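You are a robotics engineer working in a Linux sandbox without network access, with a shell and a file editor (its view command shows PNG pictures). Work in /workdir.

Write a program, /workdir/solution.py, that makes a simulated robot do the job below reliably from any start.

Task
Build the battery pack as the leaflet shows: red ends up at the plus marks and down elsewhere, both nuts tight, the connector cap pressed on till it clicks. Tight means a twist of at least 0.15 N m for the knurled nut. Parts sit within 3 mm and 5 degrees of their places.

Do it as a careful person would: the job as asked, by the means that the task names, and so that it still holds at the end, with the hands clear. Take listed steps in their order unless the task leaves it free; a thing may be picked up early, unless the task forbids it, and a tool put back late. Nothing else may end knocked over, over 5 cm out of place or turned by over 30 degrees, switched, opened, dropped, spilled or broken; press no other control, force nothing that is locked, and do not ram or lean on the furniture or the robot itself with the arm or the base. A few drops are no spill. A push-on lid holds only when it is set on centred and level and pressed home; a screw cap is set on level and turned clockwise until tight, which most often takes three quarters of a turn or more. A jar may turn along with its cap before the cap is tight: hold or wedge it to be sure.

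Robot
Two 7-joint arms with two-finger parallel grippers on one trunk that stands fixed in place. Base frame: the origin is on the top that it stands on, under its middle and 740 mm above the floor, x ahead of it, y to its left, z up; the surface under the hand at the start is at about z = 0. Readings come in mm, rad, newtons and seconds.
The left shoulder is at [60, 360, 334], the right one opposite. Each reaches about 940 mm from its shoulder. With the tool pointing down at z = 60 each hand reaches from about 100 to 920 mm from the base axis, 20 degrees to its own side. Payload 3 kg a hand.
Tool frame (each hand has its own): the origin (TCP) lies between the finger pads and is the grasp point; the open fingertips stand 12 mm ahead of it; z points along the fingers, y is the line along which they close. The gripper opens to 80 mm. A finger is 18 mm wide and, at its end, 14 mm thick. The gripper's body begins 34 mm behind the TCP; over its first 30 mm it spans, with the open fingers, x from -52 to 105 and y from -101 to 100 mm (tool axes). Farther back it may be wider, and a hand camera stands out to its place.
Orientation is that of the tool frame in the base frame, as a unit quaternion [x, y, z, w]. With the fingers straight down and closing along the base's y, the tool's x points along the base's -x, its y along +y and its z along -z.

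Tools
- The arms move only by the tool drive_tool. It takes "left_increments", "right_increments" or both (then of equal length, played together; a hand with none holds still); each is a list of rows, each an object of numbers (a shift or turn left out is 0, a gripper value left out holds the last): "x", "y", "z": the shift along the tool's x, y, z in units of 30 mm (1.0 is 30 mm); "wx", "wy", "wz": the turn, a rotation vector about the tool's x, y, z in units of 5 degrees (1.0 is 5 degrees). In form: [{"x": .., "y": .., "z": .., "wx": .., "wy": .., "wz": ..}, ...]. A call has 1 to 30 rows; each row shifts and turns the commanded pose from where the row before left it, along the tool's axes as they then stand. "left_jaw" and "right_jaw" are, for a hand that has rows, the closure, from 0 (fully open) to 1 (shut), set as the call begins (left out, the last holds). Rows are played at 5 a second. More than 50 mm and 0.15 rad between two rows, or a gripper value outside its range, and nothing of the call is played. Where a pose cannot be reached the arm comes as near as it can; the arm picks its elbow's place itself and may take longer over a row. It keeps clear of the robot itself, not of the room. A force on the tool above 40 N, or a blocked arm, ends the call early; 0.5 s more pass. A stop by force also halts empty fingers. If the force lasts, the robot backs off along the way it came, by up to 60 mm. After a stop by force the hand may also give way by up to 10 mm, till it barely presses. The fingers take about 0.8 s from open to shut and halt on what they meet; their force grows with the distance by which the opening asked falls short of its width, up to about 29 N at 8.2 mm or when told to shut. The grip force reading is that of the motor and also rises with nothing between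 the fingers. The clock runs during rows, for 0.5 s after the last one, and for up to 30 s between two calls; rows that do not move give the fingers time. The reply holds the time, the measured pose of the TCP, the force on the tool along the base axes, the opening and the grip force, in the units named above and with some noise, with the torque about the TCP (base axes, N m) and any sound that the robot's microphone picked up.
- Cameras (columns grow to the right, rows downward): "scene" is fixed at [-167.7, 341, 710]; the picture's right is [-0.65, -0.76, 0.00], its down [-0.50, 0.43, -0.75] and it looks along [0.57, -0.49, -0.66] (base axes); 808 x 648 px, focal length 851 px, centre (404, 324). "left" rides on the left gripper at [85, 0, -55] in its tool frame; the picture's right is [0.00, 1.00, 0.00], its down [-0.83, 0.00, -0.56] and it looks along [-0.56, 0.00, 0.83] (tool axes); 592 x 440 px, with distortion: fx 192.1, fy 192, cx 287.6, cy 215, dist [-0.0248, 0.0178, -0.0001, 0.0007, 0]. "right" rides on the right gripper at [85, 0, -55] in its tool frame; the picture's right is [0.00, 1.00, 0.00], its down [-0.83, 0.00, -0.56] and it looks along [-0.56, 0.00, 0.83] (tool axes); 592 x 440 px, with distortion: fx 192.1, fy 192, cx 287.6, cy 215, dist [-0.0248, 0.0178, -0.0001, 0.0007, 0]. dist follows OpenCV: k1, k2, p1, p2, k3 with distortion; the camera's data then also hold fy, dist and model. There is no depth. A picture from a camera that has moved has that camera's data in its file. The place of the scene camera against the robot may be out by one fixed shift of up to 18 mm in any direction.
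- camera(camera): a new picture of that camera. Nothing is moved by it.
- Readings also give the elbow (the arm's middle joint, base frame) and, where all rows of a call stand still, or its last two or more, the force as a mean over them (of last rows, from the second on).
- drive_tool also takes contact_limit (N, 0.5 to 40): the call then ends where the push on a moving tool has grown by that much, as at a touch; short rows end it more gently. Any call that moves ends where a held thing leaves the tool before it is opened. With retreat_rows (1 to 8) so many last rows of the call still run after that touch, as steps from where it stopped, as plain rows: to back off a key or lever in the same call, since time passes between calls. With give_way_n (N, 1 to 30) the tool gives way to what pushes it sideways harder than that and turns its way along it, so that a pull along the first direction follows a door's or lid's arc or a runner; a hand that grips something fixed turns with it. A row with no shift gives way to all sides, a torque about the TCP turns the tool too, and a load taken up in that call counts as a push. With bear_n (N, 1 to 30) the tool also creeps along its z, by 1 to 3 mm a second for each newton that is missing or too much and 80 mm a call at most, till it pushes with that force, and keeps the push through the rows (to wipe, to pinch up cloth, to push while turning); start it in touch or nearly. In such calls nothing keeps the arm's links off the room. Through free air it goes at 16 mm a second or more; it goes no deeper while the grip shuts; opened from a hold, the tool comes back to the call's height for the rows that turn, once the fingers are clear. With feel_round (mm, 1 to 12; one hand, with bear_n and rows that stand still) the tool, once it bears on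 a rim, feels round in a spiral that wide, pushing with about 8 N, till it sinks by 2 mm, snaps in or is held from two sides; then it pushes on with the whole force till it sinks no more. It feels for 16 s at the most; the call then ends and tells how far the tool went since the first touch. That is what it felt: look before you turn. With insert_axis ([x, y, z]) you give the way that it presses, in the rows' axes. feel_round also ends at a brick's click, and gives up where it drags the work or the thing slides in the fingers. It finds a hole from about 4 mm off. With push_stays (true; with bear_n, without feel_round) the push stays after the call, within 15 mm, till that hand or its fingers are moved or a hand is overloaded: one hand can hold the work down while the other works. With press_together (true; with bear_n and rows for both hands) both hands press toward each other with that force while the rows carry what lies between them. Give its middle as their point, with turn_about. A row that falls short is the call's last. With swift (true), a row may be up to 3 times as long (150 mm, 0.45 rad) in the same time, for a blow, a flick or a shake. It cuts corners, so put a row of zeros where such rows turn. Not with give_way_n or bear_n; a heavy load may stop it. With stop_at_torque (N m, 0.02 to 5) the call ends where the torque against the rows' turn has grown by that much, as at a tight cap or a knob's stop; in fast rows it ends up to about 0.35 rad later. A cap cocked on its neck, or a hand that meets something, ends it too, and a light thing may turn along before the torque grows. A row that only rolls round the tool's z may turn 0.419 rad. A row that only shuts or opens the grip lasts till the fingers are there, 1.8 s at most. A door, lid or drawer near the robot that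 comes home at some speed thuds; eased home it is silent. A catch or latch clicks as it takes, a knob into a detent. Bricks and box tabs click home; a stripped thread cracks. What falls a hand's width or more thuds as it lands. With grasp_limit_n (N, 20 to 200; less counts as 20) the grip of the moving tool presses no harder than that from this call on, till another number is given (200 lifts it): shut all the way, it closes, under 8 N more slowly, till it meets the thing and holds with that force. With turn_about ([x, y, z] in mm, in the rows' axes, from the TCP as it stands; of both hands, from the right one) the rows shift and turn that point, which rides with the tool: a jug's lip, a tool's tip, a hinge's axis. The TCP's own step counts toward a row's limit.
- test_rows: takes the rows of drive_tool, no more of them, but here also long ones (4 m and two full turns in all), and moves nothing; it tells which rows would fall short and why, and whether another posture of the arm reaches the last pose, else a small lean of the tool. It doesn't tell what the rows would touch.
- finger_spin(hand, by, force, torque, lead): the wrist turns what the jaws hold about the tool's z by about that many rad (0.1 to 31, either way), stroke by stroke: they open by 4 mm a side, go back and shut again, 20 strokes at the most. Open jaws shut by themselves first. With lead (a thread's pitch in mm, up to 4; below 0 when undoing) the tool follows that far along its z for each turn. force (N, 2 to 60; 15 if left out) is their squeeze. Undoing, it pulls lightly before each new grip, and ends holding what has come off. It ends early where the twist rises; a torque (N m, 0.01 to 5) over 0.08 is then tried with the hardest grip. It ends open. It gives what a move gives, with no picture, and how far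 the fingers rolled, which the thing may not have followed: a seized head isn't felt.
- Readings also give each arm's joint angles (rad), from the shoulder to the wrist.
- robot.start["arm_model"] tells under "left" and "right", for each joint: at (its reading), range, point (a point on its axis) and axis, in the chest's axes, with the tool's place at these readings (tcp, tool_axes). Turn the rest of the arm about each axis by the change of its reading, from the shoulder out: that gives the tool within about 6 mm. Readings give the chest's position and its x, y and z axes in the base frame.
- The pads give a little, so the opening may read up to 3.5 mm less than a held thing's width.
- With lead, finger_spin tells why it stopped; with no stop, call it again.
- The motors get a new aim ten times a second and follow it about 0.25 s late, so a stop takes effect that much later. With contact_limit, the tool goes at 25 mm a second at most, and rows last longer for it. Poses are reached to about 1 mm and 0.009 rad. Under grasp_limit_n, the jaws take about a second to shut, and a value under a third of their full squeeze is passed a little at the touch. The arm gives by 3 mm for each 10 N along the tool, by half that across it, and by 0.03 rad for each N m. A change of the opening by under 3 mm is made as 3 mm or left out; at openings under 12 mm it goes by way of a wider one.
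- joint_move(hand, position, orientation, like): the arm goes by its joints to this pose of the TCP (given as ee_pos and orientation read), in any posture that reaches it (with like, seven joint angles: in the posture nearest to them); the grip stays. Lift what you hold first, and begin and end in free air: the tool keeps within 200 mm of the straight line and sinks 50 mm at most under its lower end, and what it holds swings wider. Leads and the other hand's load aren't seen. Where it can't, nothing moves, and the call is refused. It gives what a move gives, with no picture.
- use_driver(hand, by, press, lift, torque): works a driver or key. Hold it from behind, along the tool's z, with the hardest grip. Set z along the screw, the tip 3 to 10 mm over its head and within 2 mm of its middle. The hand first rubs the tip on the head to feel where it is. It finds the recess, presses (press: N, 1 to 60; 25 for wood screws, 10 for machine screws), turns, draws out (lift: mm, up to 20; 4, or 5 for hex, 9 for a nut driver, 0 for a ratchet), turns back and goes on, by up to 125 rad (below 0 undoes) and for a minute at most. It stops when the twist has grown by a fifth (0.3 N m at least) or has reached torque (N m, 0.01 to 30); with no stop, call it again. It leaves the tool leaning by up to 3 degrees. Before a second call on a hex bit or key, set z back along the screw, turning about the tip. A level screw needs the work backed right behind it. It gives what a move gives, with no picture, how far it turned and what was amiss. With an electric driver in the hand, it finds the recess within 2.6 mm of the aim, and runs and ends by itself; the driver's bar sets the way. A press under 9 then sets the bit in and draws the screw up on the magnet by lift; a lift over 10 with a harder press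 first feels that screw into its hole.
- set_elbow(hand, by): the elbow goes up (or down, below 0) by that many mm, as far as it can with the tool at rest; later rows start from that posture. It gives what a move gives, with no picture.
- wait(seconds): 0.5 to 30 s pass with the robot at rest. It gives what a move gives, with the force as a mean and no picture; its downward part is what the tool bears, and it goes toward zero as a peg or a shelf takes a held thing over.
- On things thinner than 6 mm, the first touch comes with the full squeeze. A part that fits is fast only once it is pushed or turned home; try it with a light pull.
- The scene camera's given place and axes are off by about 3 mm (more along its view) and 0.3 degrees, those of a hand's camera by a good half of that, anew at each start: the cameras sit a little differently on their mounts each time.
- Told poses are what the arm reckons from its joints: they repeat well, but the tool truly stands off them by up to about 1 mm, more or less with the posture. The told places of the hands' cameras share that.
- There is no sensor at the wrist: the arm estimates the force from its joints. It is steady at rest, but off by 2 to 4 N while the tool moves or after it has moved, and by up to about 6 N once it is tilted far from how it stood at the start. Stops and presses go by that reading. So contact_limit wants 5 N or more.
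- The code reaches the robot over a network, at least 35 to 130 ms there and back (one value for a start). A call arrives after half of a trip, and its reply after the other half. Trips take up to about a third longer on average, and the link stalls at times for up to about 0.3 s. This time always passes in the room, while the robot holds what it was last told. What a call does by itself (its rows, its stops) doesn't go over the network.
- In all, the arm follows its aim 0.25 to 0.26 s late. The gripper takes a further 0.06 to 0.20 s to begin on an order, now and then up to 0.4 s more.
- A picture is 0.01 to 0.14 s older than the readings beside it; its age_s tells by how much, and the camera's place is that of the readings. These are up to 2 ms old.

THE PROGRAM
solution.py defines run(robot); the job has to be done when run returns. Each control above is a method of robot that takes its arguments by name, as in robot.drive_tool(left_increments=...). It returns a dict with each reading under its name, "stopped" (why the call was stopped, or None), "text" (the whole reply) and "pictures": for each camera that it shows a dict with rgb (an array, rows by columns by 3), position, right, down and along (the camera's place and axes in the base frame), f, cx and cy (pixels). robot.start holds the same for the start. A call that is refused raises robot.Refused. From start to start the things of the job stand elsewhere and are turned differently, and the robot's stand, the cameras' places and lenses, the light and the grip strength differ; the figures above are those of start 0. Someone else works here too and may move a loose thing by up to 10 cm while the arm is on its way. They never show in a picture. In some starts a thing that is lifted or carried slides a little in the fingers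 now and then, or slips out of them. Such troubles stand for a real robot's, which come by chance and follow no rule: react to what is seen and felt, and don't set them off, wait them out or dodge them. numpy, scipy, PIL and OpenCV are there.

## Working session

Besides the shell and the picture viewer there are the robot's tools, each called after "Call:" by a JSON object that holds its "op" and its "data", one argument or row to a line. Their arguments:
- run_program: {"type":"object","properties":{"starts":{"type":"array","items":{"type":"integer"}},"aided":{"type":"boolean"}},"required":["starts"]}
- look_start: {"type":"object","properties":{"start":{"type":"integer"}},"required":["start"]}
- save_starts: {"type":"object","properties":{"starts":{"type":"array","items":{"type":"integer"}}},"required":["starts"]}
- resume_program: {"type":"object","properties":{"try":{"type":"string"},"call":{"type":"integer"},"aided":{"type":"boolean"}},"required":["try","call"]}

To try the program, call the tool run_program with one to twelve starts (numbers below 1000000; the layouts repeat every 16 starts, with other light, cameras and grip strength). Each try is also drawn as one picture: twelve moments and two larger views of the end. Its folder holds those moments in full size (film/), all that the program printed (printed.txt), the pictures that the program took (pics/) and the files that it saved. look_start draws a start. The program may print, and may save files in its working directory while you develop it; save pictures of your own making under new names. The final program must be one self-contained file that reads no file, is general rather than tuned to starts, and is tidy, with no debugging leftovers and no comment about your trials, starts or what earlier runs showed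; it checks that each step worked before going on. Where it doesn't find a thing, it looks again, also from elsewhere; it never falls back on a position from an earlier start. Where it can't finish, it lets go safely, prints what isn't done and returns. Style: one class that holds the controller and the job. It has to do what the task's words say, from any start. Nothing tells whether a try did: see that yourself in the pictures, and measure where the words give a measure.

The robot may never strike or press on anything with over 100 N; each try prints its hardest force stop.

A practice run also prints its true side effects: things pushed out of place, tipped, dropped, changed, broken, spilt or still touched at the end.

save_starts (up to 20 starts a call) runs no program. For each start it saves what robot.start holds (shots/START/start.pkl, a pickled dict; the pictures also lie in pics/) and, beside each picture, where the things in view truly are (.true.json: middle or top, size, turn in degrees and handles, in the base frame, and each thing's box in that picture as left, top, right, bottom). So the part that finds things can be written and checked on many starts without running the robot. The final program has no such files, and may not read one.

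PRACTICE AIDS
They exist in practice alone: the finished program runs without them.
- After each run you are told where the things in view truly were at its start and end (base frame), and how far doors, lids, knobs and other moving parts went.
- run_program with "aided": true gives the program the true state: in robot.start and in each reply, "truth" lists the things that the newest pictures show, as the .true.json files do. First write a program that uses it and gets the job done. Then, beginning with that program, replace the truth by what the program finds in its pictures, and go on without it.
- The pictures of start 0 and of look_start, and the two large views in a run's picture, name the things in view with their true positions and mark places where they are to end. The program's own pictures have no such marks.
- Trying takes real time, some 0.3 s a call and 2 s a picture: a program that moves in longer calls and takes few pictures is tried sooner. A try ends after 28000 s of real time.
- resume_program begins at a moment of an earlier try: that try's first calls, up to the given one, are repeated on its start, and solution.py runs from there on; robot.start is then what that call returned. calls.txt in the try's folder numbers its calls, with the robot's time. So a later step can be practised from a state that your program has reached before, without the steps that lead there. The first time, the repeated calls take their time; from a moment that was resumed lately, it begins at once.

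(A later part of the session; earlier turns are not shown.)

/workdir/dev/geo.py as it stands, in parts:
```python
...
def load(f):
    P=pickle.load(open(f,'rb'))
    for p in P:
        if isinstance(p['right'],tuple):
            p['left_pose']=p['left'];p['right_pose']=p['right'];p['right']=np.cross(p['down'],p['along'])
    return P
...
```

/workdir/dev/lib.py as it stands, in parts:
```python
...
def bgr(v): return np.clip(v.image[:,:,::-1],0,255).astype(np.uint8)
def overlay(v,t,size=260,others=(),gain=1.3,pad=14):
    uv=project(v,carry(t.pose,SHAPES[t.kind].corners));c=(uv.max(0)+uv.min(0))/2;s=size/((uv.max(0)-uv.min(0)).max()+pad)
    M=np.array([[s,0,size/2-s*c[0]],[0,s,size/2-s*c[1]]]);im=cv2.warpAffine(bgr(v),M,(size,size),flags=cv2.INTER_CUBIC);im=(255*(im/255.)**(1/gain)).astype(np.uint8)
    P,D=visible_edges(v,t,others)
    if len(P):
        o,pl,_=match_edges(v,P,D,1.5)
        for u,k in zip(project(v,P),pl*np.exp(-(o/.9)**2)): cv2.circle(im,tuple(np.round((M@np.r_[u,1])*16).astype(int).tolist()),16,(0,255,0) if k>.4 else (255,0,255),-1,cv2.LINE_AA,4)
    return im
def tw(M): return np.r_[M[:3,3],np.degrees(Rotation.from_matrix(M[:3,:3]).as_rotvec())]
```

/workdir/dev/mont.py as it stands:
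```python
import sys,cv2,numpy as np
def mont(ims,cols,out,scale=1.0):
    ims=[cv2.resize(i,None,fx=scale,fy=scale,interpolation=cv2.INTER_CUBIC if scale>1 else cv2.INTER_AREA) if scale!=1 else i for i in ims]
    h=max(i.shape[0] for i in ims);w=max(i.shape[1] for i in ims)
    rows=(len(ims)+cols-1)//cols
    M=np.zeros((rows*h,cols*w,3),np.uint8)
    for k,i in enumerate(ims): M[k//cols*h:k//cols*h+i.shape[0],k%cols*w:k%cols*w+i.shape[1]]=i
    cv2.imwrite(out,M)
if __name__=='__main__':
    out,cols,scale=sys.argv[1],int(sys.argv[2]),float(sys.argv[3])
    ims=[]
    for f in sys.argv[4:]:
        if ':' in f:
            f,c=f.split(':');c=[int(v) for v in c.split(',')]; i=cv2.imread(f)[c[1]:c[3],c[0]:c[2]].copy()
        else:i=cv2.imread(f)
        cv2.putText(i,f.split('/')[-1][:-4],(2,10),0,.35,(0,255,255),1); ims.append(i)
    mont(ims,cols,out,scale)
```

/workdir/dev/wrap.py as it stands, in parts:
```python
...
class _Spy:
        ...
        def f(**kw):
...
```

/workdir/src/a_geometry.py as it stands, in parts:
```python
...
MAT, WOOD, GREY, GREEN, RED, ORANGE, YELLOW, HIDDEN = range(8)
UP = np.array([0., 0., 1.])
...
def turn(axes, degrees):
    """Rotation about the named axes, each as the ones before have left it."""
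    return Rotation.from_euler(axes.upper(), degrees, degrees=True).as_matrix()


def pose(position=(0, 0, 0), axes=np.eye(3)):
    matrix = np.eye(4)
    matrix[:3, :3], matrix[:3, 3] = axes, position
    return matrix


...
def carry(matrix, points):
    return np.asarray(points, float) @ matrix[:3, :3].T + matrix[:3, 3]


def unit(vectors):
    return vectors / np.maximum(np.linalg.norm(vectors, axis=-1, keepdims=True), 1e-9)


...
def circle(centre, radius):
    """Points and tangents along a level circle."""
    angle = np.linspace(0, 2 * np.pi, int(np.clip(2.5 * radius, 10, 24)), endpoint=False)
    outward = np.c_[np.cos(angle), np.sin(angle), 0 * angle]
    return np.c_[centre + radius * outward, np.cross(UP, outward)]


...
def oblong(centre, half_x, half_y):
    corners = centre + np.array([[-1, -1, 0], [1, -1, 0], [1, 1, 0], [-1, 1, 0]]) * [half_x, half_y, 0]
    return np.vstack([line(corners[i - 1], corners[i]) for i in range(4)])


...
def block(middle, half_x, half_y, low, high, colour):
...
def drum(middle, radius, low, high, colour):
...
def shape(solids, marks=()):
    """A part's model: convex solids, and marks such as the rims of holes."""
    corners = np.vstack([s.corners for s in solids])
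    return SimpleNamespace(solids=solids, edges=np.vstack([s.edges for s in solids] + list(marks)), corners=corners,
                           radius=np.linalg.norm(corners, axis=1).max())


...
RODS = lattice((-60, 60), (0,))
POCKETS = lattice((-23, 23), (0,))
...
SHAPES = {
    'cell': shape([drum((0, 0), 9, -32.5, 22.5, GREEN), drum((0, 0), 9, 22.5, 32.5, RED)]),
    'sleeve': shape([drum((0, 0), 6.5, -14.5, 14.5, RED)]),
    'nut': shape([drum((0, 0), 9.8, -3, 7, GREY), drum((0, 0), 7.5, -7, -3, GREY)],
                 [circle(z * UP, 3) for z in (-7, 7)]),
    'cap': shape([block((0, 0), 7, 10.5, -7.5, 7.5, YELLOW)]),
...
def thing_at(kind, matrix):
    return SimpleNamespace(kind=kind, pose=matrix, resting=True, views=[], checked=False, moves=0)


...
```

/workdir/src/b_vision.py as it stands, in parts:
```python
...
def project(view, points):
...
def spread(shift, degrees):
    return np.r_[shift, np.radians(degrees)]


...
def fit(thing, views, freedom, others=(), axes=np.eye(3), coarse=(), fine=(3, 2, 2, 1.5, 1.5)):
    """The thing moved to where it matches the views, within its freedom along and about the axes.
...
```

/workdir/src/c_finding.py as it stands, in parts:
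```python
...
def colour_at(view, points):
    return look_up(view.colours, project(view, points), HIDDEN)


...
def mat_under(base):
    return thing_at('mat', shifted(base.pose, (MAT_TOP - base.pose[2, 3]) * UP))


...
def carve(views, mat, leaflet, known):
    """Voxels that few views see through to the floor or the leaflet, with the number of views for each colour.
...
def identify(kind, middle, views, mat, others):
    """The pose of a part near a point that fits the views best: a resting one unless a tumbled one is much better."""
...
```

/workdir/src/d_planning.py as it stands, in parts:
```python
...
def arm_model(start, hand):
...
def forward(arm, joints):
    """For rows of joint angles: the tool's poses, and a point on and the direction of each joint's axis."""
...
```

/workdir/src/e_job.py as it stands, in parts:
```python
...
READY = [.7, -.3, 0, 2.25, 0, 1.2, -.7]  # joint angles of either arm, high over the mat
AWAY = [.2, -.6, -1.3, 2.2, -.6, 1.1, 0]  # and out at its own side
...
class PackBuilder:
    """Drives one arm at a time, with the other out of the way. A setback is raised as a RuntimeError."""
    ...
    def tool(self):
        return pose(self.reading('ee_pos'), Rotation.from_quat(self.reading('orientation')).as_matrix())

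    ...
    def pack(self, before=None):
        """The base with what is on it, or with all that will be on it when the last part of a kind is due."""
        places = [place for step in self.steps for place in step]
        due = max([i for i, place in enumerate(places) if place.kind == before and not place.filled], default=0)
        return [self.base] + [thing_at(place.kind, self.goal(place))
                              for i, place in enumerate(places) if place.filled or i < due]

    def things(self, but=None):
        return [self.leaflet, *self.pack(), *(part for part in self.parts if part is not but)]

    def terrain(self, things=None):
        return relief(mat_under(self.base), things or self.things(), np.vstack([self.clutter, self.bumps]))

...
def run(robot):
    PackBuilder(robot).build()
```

```bash
cd /workdir/dev; cat >> lib.py <<'E'
def vw(run,n):
    d=pickle.load(open(glob.glob('/workdir/runs/%s/vw/%04d.pkl'%(run,n))[0],'rb'));v=SimpleNamespace(**d)
    v.colours=cv2.imdecode(d['colours'],0);v.image=cv2.imdecode(d['image'],1).astype(np.float32);v.gaps={};v.n=n;return v
def vws(run,a,b):
    return [vw(run,int(f[-8:-4])) for f in sorted(glob.glob('/workdir/runs/%s/vw/*.pkl'%run)) if a<=int(f[-8:-4])<=b]
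def state(run,n):
    b=PackBuilder.__new__(PackBuilder);b.__dict__.update(pickle.load(open(glob.glob('/workdir/runs/%s/st/%04d.pkl'%(run,n))[0],'rb')));return b
def ortho(v,z,x0,x1,y0,y1,s=2):
    X,Y=np.meshgrid(np.arange(x1,x0,-1/s),np.arange(y1,y0,-1/s),indexing='ij');uv=project(v,np.stack([X,Y,0*X+z],-1)).astype(np.float32)
    return cv2.remap(bgr(v),uv,None,cv2.INTER_CUBIC),cv2.remap(v.colours,uv,None,cv2.INTER_NEAREST,borderValue=7)
E
cat > t11.py <<'E'
from lib import *
V=vws('021_start1',642,669);print([v.n for v in V])
O=[ortho(v,14,200,480,-360,220,1.5) for v in V]
im=np.array([o[0] for o in O]).astype(float);ok=np.array([o[1]!=7 for o in O]);im[~ok]=np.nan
med=np.nan_to_num(np.nanmedian(im,0)).astype(np.uint8)
sh=(np.array([(o[1]!=MAT)&(o[1]!=7) for o in O]).sum(0)/np.maximum(1,ok.sum(0))*255).astype(np.uint8)
cv2.imwrite('/workdir/v/a.png',np.vstack([med,cv2.cvtColor(sh,cv2.COLOR_GRAY2BGR)]))
E
python t11.py 2>&1 | tail -3; cd ../runs/021_start1/ov; python - <<'E'
import sys,glob,cv2
sys.path.insert(0,'/workdir/dev')
from mont import mont
F=sorted(glob.glob('*look_at_load*'));mont([cv2.imread(f) for f in F],6,'/workdir/v/b.png')
E
```

```text
[646, 649, 652, 655, 658, 661, 664, 667]
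```

View /workdir/v/a.png

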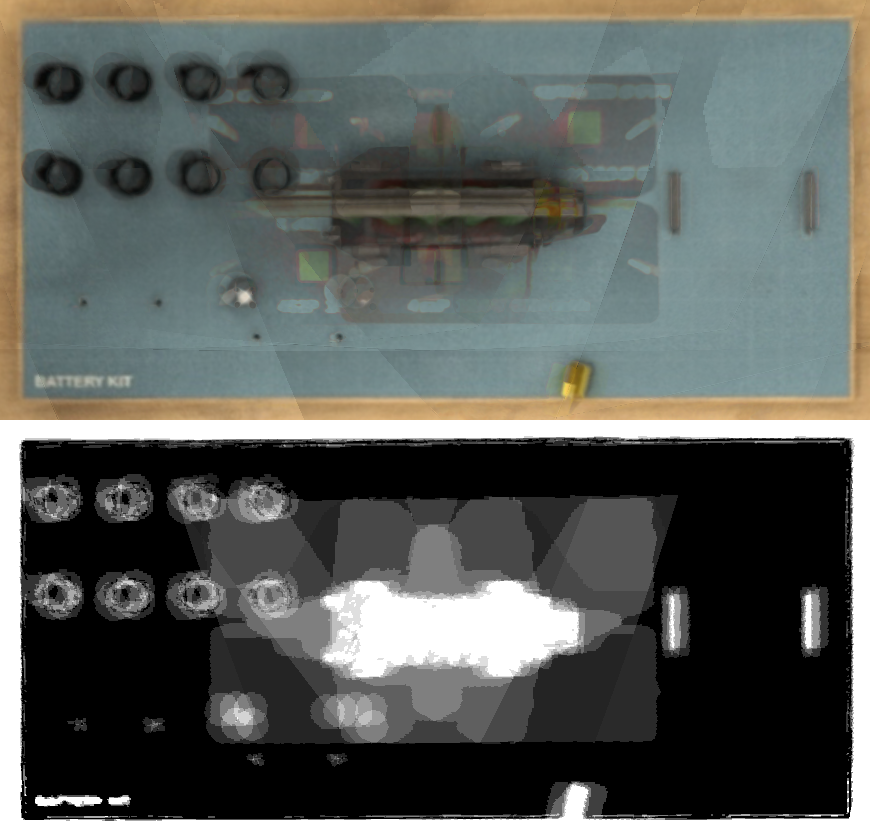

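View /workdir/v/b.png

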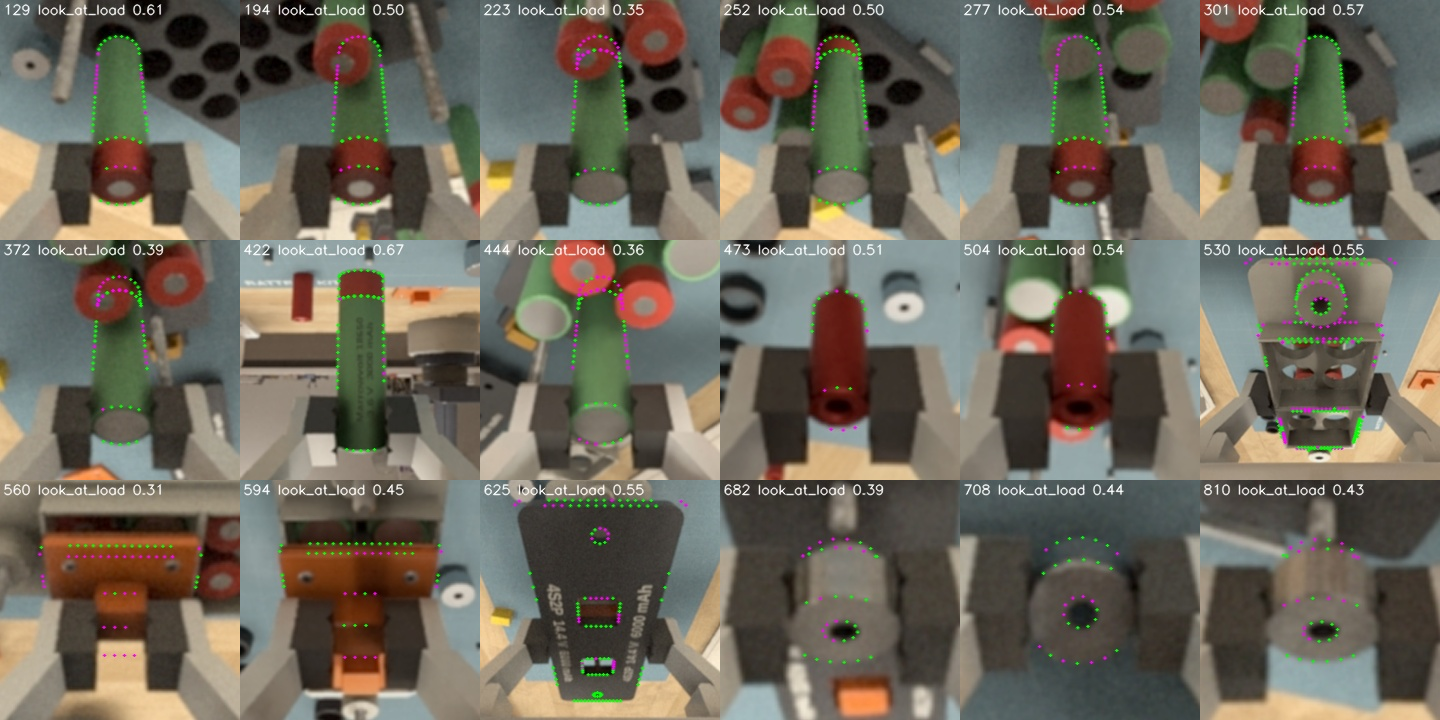

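```bash
cd /workdir/dev; cat > t11.py <<'E'
from lib import *
b=state('021_start1',113)
V=vws('021_start1',642,669)+vws('021_start1',726,752)+vws('021_start1',932,980)
FX=shape([drum((x,y),13,0,10,GREY) for x in (-248,-202,-156,-110) for y in (22,84)]+[drum(p,2,0,8,GREY) for p in ((-235,-62),(-185,-62),(-120,-85),(-65,-85))]+[block((x,4),3,21,0,8,GREY) for x in (159,249)])
M=mat_under(thing_at('base',pose((340.4,-69.9,40.5),turn('z',-90))));ims=[]
for k in (1,8,9,11,12):
    s=FX.solids[k];SHAPES['x']=shape([s]);t=thing_at('x',M.pose);c=carry(M.pose,s.middle)
    for v in [v for v in sorted(V,key=lambda v:np.linalg.norm(v.pose[:3,3]-c)) if colour_at(v,c)!=7 and unit(v.pose[:3,3]-c)[2]<.85][:6]: ims.append(overlay(v,t,200))
mont(ims,6,'/workdir/v/a.png')
V=vws('021_start3',63,75);cap=thing_at('cap',pose((258.4,-144.3,21.5)));b=state('021_start3',sorted(int(f[-8:-4]) for f in glob.glob('/workdir/runs/021_start3/st/*'))[0])
cap=identify('cap',cap.pose[:3,3],V,mat_under(b.base),[]);print(tw(cap.pose))
for v in V:
    ray=v.pose[:3,3]-cap.pose[:3,3];print(v.n,ray@cap.pose[:3,:3],.002*ray@ray+20)
mont([overlay(v,cap,300,pad=60) for v in V],4,'/workdir/v/b.png')
E
python t11.py 2>&1 | tail -8
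```

```text
[ 258.53 -144.19   21.5     0.     -0.     39.65]
63 [ -56.36 -127.78   85.86] 73.75185896478007
66 [-41.69  -3.88 136.77] 60.92121432201684
69 [ 85.17   6.77 114.21] 60.6875618395662
72 [  7.63 -85.67 114.81] 61.156267512670205
75 [ -8.01  84.67 115.31] 61.059600082707064
```

View /workdir/v/a.png

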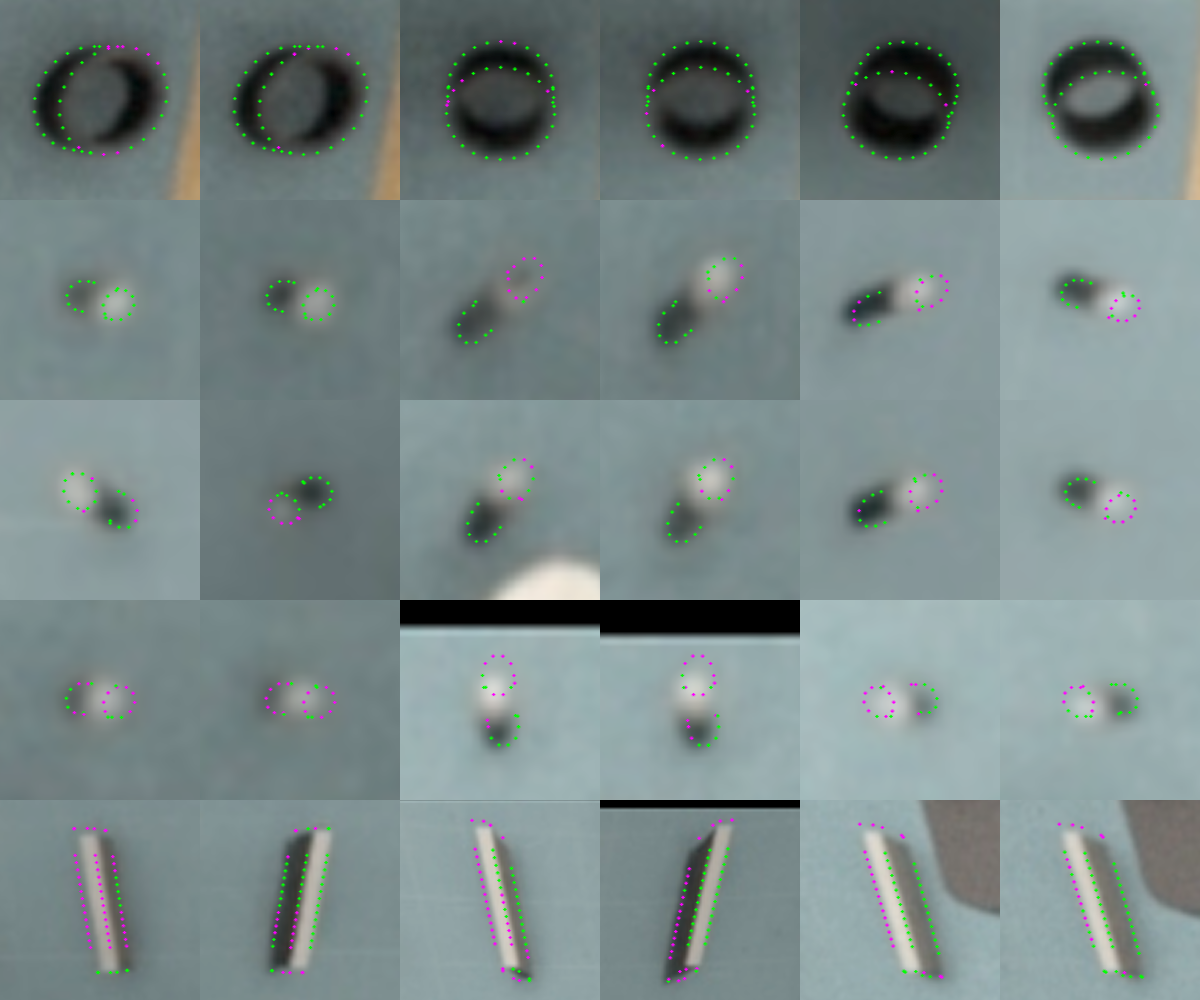

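View /workdir/v/b.png

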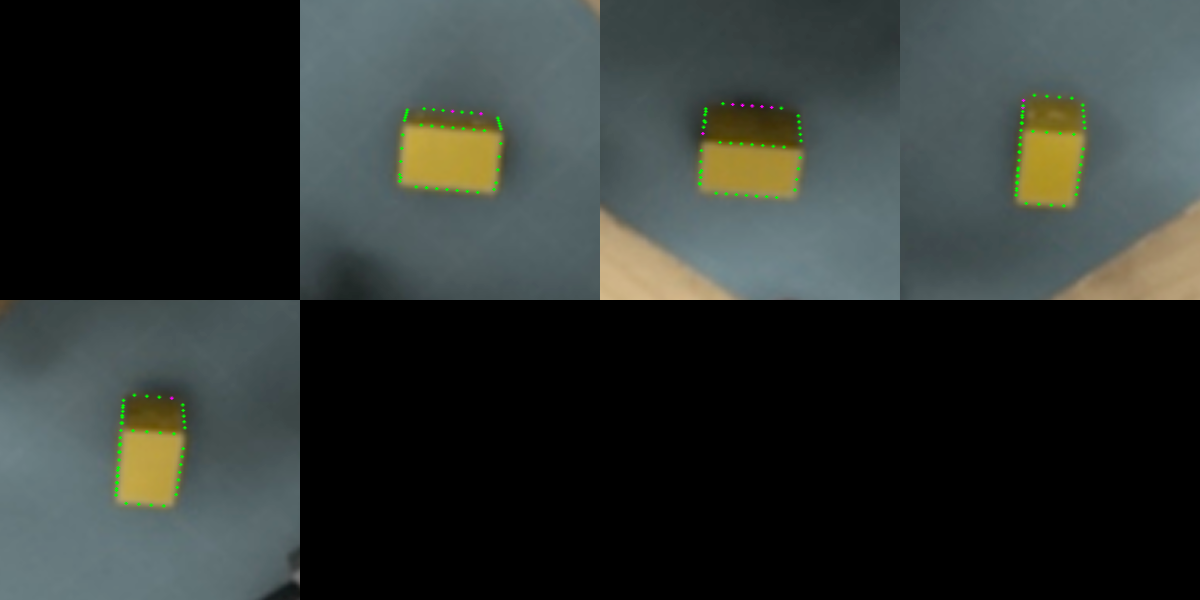

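```bash
cd /workdir/dev; cat > t12.py <<'E'
from lib import *
import re
def events(run):
    L=open(glob.glob('/workdir/runs/%s/log.txt'%run)[0]).read().split('\n')
    return [(int(m[1]),m[2],m[3],np.array(m[4].split(),float)) for l in L for m in [re.match(r'\[(\d+) .*\] (pick|fit_in|put_down|confirm) (\w*)\[([^\]]*)\]',l)] if m]
if __name__=='__main__':
  sets={}
  for run in('021_start1','021_start3'):
    for n,w,k,p in events(run):
        if w=='pick':
            V=vws(run,n,n+30);V=[v for v in V if v.held is None][:2];H=[v for v in vws(run,n,n+24) if v.held is not None][:1]
            sets.setdefault(k,[]).append((p,V,H))
  def ev(k):
    e=[];h=[]
    for p,V,H in sets[k]:
        t=thing_at(k,pose(p));t.pose[2,3]=round((p[2]-7)/14-.3)*0+p[2]
        f=fit(t,V,spread((5,5,1),(.02,.02,.02)));e.append(f.edges)
        for v in H:
            t=thing_at(k,v.tool@v.held.held);f=fit(t,[v],spread((3,3,3),(.02,.02,.02)),axes=v.tool[:3,:3]);h.append(np.r_[f.edges,(np.linalg.inv(v.tool)@f.pose-v.held.held)[:3,3]])
    return np.mean(e).round(3),np.mean(h,0)[0].round(3),np.array(h)[:,1:].round(1).tolist()
  for r,l,hole in product((6.1,6.3,6.5),(13.9,14.2,14.5),(0,2.8)):
    SHAPES['sleeve']=shape([drum((0,0),r,-l,l,RED)],[circle(z*UP,hole) for z in(-l,l)] if hole else []);print(r,l,hole,*ev('sleeve'))
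  for r,lo,rb,hole in product((9.5,9.8),(-3,-4),(6.5,7.5),(2.5,3)):
    SHAPES['nut']=shape([drum((0,0),r,lo,7,GREY),drum((0,0),rb,-7,lo,GREY)],[circle(z*UP,hole) for z in(-7,7)]);print(r,lo,rb,hole,*ev('nut'))
E
python t12.py
```

```text
6.1 13.9 0 0.83 0.656 [[0.7, -0.5, -0.7], [1.1, -0.3, -0.7], [1.5, -0.4, -1.5], [1.4, -0.8, -1.3]]
6.1 13.9 2.8 0.817 0.624 [[0.4, -0.5, -0.3], [0.7, -0.3, -0.1], [1.3, -0.3, -1.2], [1.4, -0.7, -1.2]]
6.1 14.2 0 0.832 0.646 [[-0.3, -0.5, 0.1], [0.1, -0.3, 0.3], [0.4, -0.4, -0.5], [0.2, -0.8, -0.3]]
6.1 14.2 2.8 0.818 0.609 [[-0.4, -0.5, 0.3], [-0.4, -0.3, 0.9], [0.1, -0.2, -0.1], [0.0, -0.8, 0.0]]
6.1 14.5 0 0.82 0.64 [[-1.4, -0.4, 1.0], [-0.9, -0.3, 1.2], [-0.7, -0.3, 0.5], [-0.7, -0.8, 0.6]]
6.1 14.5 2.8 0.798 0.602 [[-1.4, -0.5, 1.1], [-1.0, -0.2, 1.5], [-1.2, -0.1, 1.0], [-1.0, -0.8, 0.9]]
6.3 13.9 0 0.828 0.653 [[-0.3, -0.5, 0.1], [0.1, -0.2, 0.1], [0.7, -0.4, -0.8], [0.7, -0.6, -0.8]]
6.3 13.9 2.8 0.821 0.64 [[-0.7, -0.5, 0.6], [-0.2, -0.3, 0.6], [0.5, -0.4, -0.7], [0.4, -0.6, -0.4]]
6.3 14.2 0 0.829 0.655 [[-1.4, -0.5, 1.1], [-0.9, -0.3, 1.0], [-0.4, -0.4, 0.1], [-0.4, -0.7, 0.2]]
6.3 14.2 2.8 0.815 0.635 [[-1.7, -0.5, 1.5], [-1.3, -0.3, 1.6], [-0.7, -0.3, 0.4], [-0.7, -0.6, 0.5]]
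6.3 14.5 0 0.816 0.65 [[-2.4, -0.5, 1.9], [-1.9, -0.3, 1.9], [-1.5, -0.4, 1.1], [-1.7, -0.8, 1.3]]
6.3 14.5 2.8 0.796 0.612 [[-2.6, -0.5, 2.2], [-2.2, -0.3, 2.5], [-1.7, -0.3, 1.4], [-1.9, -0.7, 1.7]]
6.5 13.9 0 0.767 0.65 [[-1.3, -0.4, 0.9], [-0.5, -0.3, 0.6], [-0.1, -0.5, -0.2], [0.1, -0.5, -0.3]]
6.5 13.9 2.8 0.765 0.652 [[-1.7, -0.5, 1.3], [-0.9, -0.3, 1.1], [-0.2, -0.5, -0.1], [-0.3, -0.5, 0.1]]
6.5 14.2 0 0.768 0.652 [[-2.3, -0.4, 1.8], [-1.6, -0.3, 1.7], [-1.0, -0.5, 0.6], [-1.2, -0.6, 0.8]]
6.5 14.2 2.8 0.757 0.65 [[-2.8, -0.5, 2.3], [-2.1, -0.3, 2.2], [-1.1, -0.5, 0.8], [-1.5, -0.6, 1.2]]
6.5 14.5 0 0.751 0.657 [[-3.4, -0.4, 2.8], [-2.7, -0.3, 2.7], [-2.1, -0.5, 1.5], [-2.3, -0.7, 1.7]]
6.5 14.5 2.8 0.737 0.638 [[-3.8, -0.5, 3.3], [-3.1, -0.2, 3.1], [-2.3, -0.5, 1.8], [-2.6, -0.6, 2.2]]
9.5 -3 6.5 2.5 0.638 0.599 [[-0.1, 0.7, -0.6], [3.5, 0.3, -2.9], [0.4, 0.4, 0.2], [-0.6, -0.1, -0.1], [-1.0, -0.1, 0.4]]
9.5 -3 6.5 3 0.559 0.448 [[0.5, 0.2, -0.9], [2.1, 0.3, -1.5], [-0.3, 0.0, 0.7], [-0.9, -0.2, 0.4], [-1.1, 0.0, 0.5]]
9.5 -3 7.5 2.5 0.604 0.542 [[0.7, 0.6, -1.1], [2.7, 0.4, -2.5], [0.6, 0.4, 0.1], [0.8, -0.0, -0.9], [1.0, -0.2, -0.8]]
9.5 -3 7.5 3 0.53 0.424 [[0.9, 0.1, -1.0], [1.1, 0.3, -0.9], [0.2, 0.0, 0.3], [0.5, -0.1, -0.4], [2.3, 0.1, -1.4]]
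9.5 -4 6.5 2.5 0.597 0.64 [[-0.7, 0.8, -0.2], [4.3, 0.3, -3.4], [0.4, 0.5, 0.2], [-2.2, -0.1, 0.8], [-1.5, -0.1, 0.7]]
9.5 -4 6.5 3 0.516 0.506 [[-0.4, 0.2, -0.4], [2.5, 0.3, -1.7], [-0.0, 0.4, 0.5], [-2.6, -0.3, 1.2], [-1.4, 0.4, 0.6]]
9.5 -4 7.5 2.5 0.578 0.563 [[-0.5, 0.8, -0.3], [4.3, 0.3, -3.4], [0.5, 0.4, 0.1], [-2.4, -0.1, 1.0], [-1.0, -0.1, 0.3]]
9.5 -4 7.5 3 0.501 0.443 [[-0.9, -0.0, 0.0], [2.5, 0.3, -1.7], [0.1, 0.2, 0.4], [-2.7, -0.3, 1.3], [-1.2, 0.5, 0.6]]
9.8 -3 6.5 2.5 0.671 0.61 [[-0.6, 0.7, -0.3], [2.7, 0.4, -2.5], [-0.1, 0.4, 0.6], [-1.0, -0.1, 0.2], [-2.1, -0.0, 1.2]]
9.8 -3 6.5 3 0.595 0.496 [[-0.8, 0.4, -0.0], [0.9, 0.3, -0.9], [-0.7, 0.2, 1.1], [-1.8, -0.2, 1.0], [-2.1, 0.1, 1.3]]
9.8 -3 7.5 2.5 0.647 0.534 [[-0.2, 0.7, -0.5], [2.7, 0.4, -2.5], [0.0, 0.4, 0.5], [0.4, -0.1, -0.7], [0.3, -0.1, -0.2]]
9.8 -3 7.5 3 0.573 0.443 [[-0.4, 0.0, -0.3], [0.9, 0.3, -0.9], [-0.5, 0.1, 1.0], [-0.2, -0.3, 0.1], [0.3, -0.0, -0.1]]
9.8 -4 6.5 2.5 0.626 0.606 [[-0.9, 0.7, -0.0], [3.2, 0.4, -2.8], [-1.2, 0.5, 1.3], [-2.6, -0.1, 1.1], [-2.3, -0.1, 1.3]]
9.8 -4 6.5 3 0.549 0.5 [[-0.5, 0.1, -0.2], [1.3, 0.3, -1.1], [-1.4, 0.6, 1.5], [-3.1, -0.5, 1.5], [-2.6, 0.3, 1.5]]
9.8 -4 7.5 2.5 0.606 0.558 [[-2.1, 0.7, 0.7], [3.2, 0.4, -2.8], [-1.1, 0.5, 1.3], [-3.0, -0.1, 1.4], [-2.6, -0.1, 1.5]]
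9.8 -4 7.5 3 0.533 0.442 [[-1.0, -0.0, 0.1], [1.3, 0.3, -1.1], [-1.5, 0.6, 1.5], [-3.2, -0.4, 1.7], [-2.3, 0.4, 1.3]]
```

```bash
cd /workdir/dev; cat > t13.py <<'E'
from t12 import *
sets={}
for run in('021_start1','021_start3'):
    S=sorted(int(f[-8:-4]) for f in glob.glob('/workdir/runs/%s/st/*'%run))
    for n,w,k,p in events(run):
        if w=='pick':
            b=state(run,max(s for s in S if s<=n));part=min(b.parts,key=lambda q:np.linalg.norm(q.pose[:3,3]-p))
            if not part.resting: continue
            V=vws(run,n,n+30);H=[v for v in vws(run,n,n+24) if v.held is not None][:1];V=[v for v in V if v.held is None][:2]
            if len(sets.setdefault(k,[]))<8: sets[k].append((part,V,H,b.things(part)))
B={'sleeve':(lambda r,l:shape([drum((0,0),r,-l,l,RED)]),[6.2,14.2]),
'nut':(lambda r,lo,rb,hole,h:shape([drum((0,0),r,lo,h,GREY),drum((0,0),rb,-h,lo,GREY)],[circle(z*UP,hole) for z in(-h,h)]),[9.8,-3,6.5,2.5,7]),
'cell':(lambda r,m,l:shape([drum((0,0),r,-l,m,GREEN),drum((0,0),r,m,l,RED)]),[9,22.5,32.5]),
'bridge':(lambda a,t,k,h:shape([block((0,0),a,a,-7.5,t,ORANGE),block((0,0),k,k,t,h,ORANGE)]),[21,-3.5,6.5,7.5]),
'cover':(lambda a,b,hole,w:shape([block((0,0),a,b,-3,3,GREY)],[circle((*rod,3),hole) for rod in RODS]+[oblong((*p,3),w,w) for p in POCKETS]),[70,26,2.8,9]),
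'cap':(lambda a,b,c:shape([block((0,0),a,b,-c,c,YELLOW)]),[7,10.5,7.5])}
def ev(k,x):
    SHAPES[k]=B[k][0](*x);e=[]
    for part,V,H,O in sets[k]:
        e.append(fit(part,V,spread((5,5,.02),(.02,.02,5)),O,fine=(3,2,1.5)).edges)
        for v in H:
            if k!='cell': e.append(.5*fit(thing_at(k,v.tool@v.held.held),[v],spread((3,3,.02),(.02,.02,.02)),axes=v.tool[:3,:3],fine=(3,2,1.5)).edges)
    return np.mean(e)
for k in sys.argv[1:]:
    x=np.array(B[k][1],float);best=ev(k,x);print(k,len(sets[k]),x,best)
    for step in(.4,.2,.2,.1):
        for i in range(len(x)):
            for s in(-1,1):
                while 1:
                    y=x.copy();y[i]+=s*step;e=ev(k,y)
                    if e<=best+.001:break
                    x,best=y,e
    print('  ->',x,best,flush=True)
E
export OMP_NUM_THREADS=1; (python t13.py sleeve nut cap > o1.txt 2>&1 &) ; python t13.py cell bridge cover; sleep 3; cat o1.txt
```

```text
cell 8 [ 9.  22.5 32.5] 0.5662349872647018
  -> [ 9.2 22.5 31.9] 0.589434186621614
bridge 5 [21.  -3.5  6.5  7.5] 0.4274492147278563
  -> [20.8 -3.5  6.7  7.1] 0.4384073873446742
cover 2 [70.  26.   2.8  9. ] 0.37753583252317424
  -> [70.2 26.1  2.8  8.5] 0.41894429202365674
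sleeve 4 [ 6.2 14.2] 0.5771173178181701
  -> [ 6.1 14.2] 0.5787778978761726
nut 8 [ 9.8 -3.   6.5  2.5  7. ] 0.5331669252332497
  -> [ 9.8 -2.6  5.8  2.3  7.2] 0.5510556434790707
cap 1 [ 7.  10.5  7.5] 0.3849233630997977
  -> [ 6.8 10.7  7.1] 0.4128355863701466
```

```bash
cd /workdir/dev; cat > t14.py <<'E'
from t12 import *
for run in('021_start1','021_start3'):
    for v in vws(run,0,9999):
        if v.held is None: continue
        k=v.held.kind;M=v.tool@v.held.held
        T=[t for t in v.truth if t['name'].endswith(k)]
        if not T: continue
        t=min(T,key=lambda t:np.linalg.norm(t['centre']-M[:3,3]))
        print(run[-1],v.n,k,'in tool',(t['centre']-M[:3,3])@v.tool[:3,:3],'tilt',t['tilt'],'exp',np.degrees(np.arccos(M[2,2])).round(),'yaw',t['yaw'],np.degrees(np.arctan2(M[1,0],M[0,0])).round(1),'w',v.width)
E
python t14.py
```

```text
1 129 cell in tool [-0.62 -0.45 -0.31] tilt 1 exp 0.0 yaw -153.0 29.9 w 17.2
1 194 cell in tool [ 0.53  0.38 -0.  ] tilt 0 exp 0.0 yaw 25.0 -15.6 w 17.2
1 223 cell in tool [-0.61 -0.94  0.2 ] tilt 179 exp 180.0 yaw 144.0 134.5 w 17.2
1 252 cell in tool [-0.03 -0.37 -0.  ] tilt 179 exp 180.0 yaw -100.0 179.8 w 17.1
1 277 cell in tool [-0.92 -1.13 -0.3 ] tilt 1 exp 0.0 yaw 59.0 -120.2 w 17.2
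1 301 cell in tool [-0.64 -0.82 -0.1 ] tilt 1 exp 0.0 yaw 35.0 -0.3 w 17.2
1 372 cell in tool [ 0.08 -0.41  0.4 ] tilt 179 exp 180.0 yaw -166.0 -105.4 w 17.1
1 422 cell in tool [-0.78  0.76  0.13] tilt 180 exp 180.0 yaw -97.0 -0.0 w 17.0
1 444 cell in tool [-0.01  0.92  0.1 ] tilt 180 exp 180.0 yaw -127.0 -29.9 w 17.0
1 473 sleeve in tool [-1.01  0.05  0.1 ] tilt 1 exp 1.0 yaw -80.0 -44.8 w 12.0
1 504 sleeve in tool [-0.11 -0.4   0.5 ] tilt 0 exp 0.0 yaw -126.0 -14.7 w 12.1
1 530 collar in tool [-0.49 -0.61 -0.37] tilt 0 exp 0.0 yaw -90.0 90.3 w 51.6
1 560 bridge in tool [ 1.19 -0.26  2.9 ] tilt 1 exp 0.0 yaw -180.0 0.1 w 12.8
1 594 bridge in tool [-0.53 -0.4   0.3 ] tilt 0 exp 0.0 yaw -90.0 90.3 w 13.1
1 625 cover in tool [-0.31 -0.11  0.03] tilt 0 exp 0.0 yaw -90.0 90.2 w 50.8
1 682 nut in tool [ 0.71 -0.06 -1.1 ] tilt 1 exp 0.0 yaw -81.0 -45.1 w 18.9
1 708 nut in tool [ 0.02  0.25 -1.13] tilt 0 exp 0.0 yaw -38.0 14.9 w 19.0
1 810 nut in tool [ 2.27 -0.21  0.2 ] tilt 0 exp 0.0 yaw -53.0 0.2 w 18.7
3 398 bridge in tool [ 0.83  0.62 -0.89] tilt 2 exp 0.0 yaw -179.0 90.0 w 13.1
3 589 cell in tool [-1.48  0.27 -0.42] tilt 1 exp 0.0 yaw 91.0 15.1 w 17.2
3 770 cell in tool [-0.64  0.02 -0.21] tilt 1 exp 0.0 yaw -20.0 -15.4 w 17.2
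3 950 cell in tool [ 0.81 -0.15 -0.01] tilt 179 exp 179.0 yaw 115.0 105.7 w 17.2
3 1128 cell in tool [0.27 0.57 0.2 ] tilt 179 exp 180.0 yaw -90.0 -179.7 w 17.2
3 1311 cell in tool [-0.59 -0.71  0.2 ] tilt 0 exp 0.0 yaw 160.0 -45.1 w 17.1
3 1494 cell in tool [ 0.41 -0.31 -0.22] tilt 1 exp 0.0 yaw -149.0 -0.0 w 17.2
3 1674 cell in tool [ 0.3  -0.02 -0.3 ] tilt 180 exp 180.0 yaw -54.0 -135.1 w 17.2
3 1851 cell in tool [ 0.23 -0.12  0.2 ] tilt 179 exp 179.0 yaw 120.0 -179.9 w 17.2
3 2168 sleeve in tool [0.42 0.25 0.2 ] tilt 1 exp 1.0 yaw -115.0 -0.5 w 12.1
3 2356 sleeve in tool [ 0.95 -0.48 -0.  ] tilt 2 exp 0.0 yaw -98.0 44.8 w 12.1
3 2536 collar in tool [-0.69  0.35  3.87] tilt 0 exp 0.0 yaw -90.0 90.0 w 51.4
3 2713 bridge in tool [ 0.57 -0.16  0.2 ] tilt 1 exp 0.0 yaw -179.0 90.5 w 13.1
3 2739 bridge in tool [-1.74 -0.03  3.8 ] tilt 1 exp 0.0 yaw -90.0 90.1 w 13.0
3 2768 bridge in tool [ 0.09 -0.78 -0.51] tilt 0 exp 0.0 yaw -90.0 90.2 w 13.1
3 2800 cover in tool [-3.71  0.16  0.38] tilt 0 exp 0.0 yaw -89.0 90.6 w 50.8
3 2822 nut in tool [ 0.91  0.51 -0.59] tilt 0 exp 0.0 yaw 80.0 -14.5 w 19.1
3 2849 nut in tool [ 0.11  0.53 -0.6 ] tilt 0 exp 0.0 yaw -75.0 -89.8 w 18.9
```

```bash
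cd /workdir/dev; cat > t15.py <<'E'
from t12 import *
st=pickle.load(open('/workdir/shots/0/start.pkl','rb'));A=arm_model(st,'left')
q=np.linspace(READY,AWAY,11);P=forward(A,q)[0][:,:3,3];d=unit(P[-1]-P[0]);print(P.round(),np.linalg.norm(np.cross(P-P[0],d),axis=1).round())
b=state('021_start1',113);print(len(b.clutter))
V=vws('021_start1',26,51);W=vws('021_start1',886,932)
mat=mat_under(b.base);pts,votes=carve(V,mat,b.leaflet,[b.leaflet,*b.pack(),*b.parts]);m=(pts[:,0]>540)&(pts[:,1]>200);print(m.sum(),np.bincount(votes[m][:,GREY:HIDDEN].sum(1)))
h=b.terrain().heights[::-1,::-1];im=cv2.applyColorMap(np.clip(h*1.5,0,255).astype(np.uint8),cv2.COLORMAP_JET);im[h==0]=255
cv2.imwrite('/workdir/v/a.png',np.vstack([im,np.hstack([cv2.resize(bgr(v),(600,446)) for v in (V[4],W[10])])]))
E
python t15.py
```

```text
[[411.  65. 387.]
 [465. 139. 403.]
 [503. 224. 415.]
 [525. 315. 424.]
 [529. 409. 428.]
 [516. 502. 426.]
 [486. 592. 419.]
 [440. 674. 406.]
 [381. 746. 387.]
 [311. 805. 363.]
 [232. 850. 333.]] [  0.  72. 130. 174. 201. 210. 201. 175. 131.  72.   0.]
100
21723 [    0     0 19906  1817]
```

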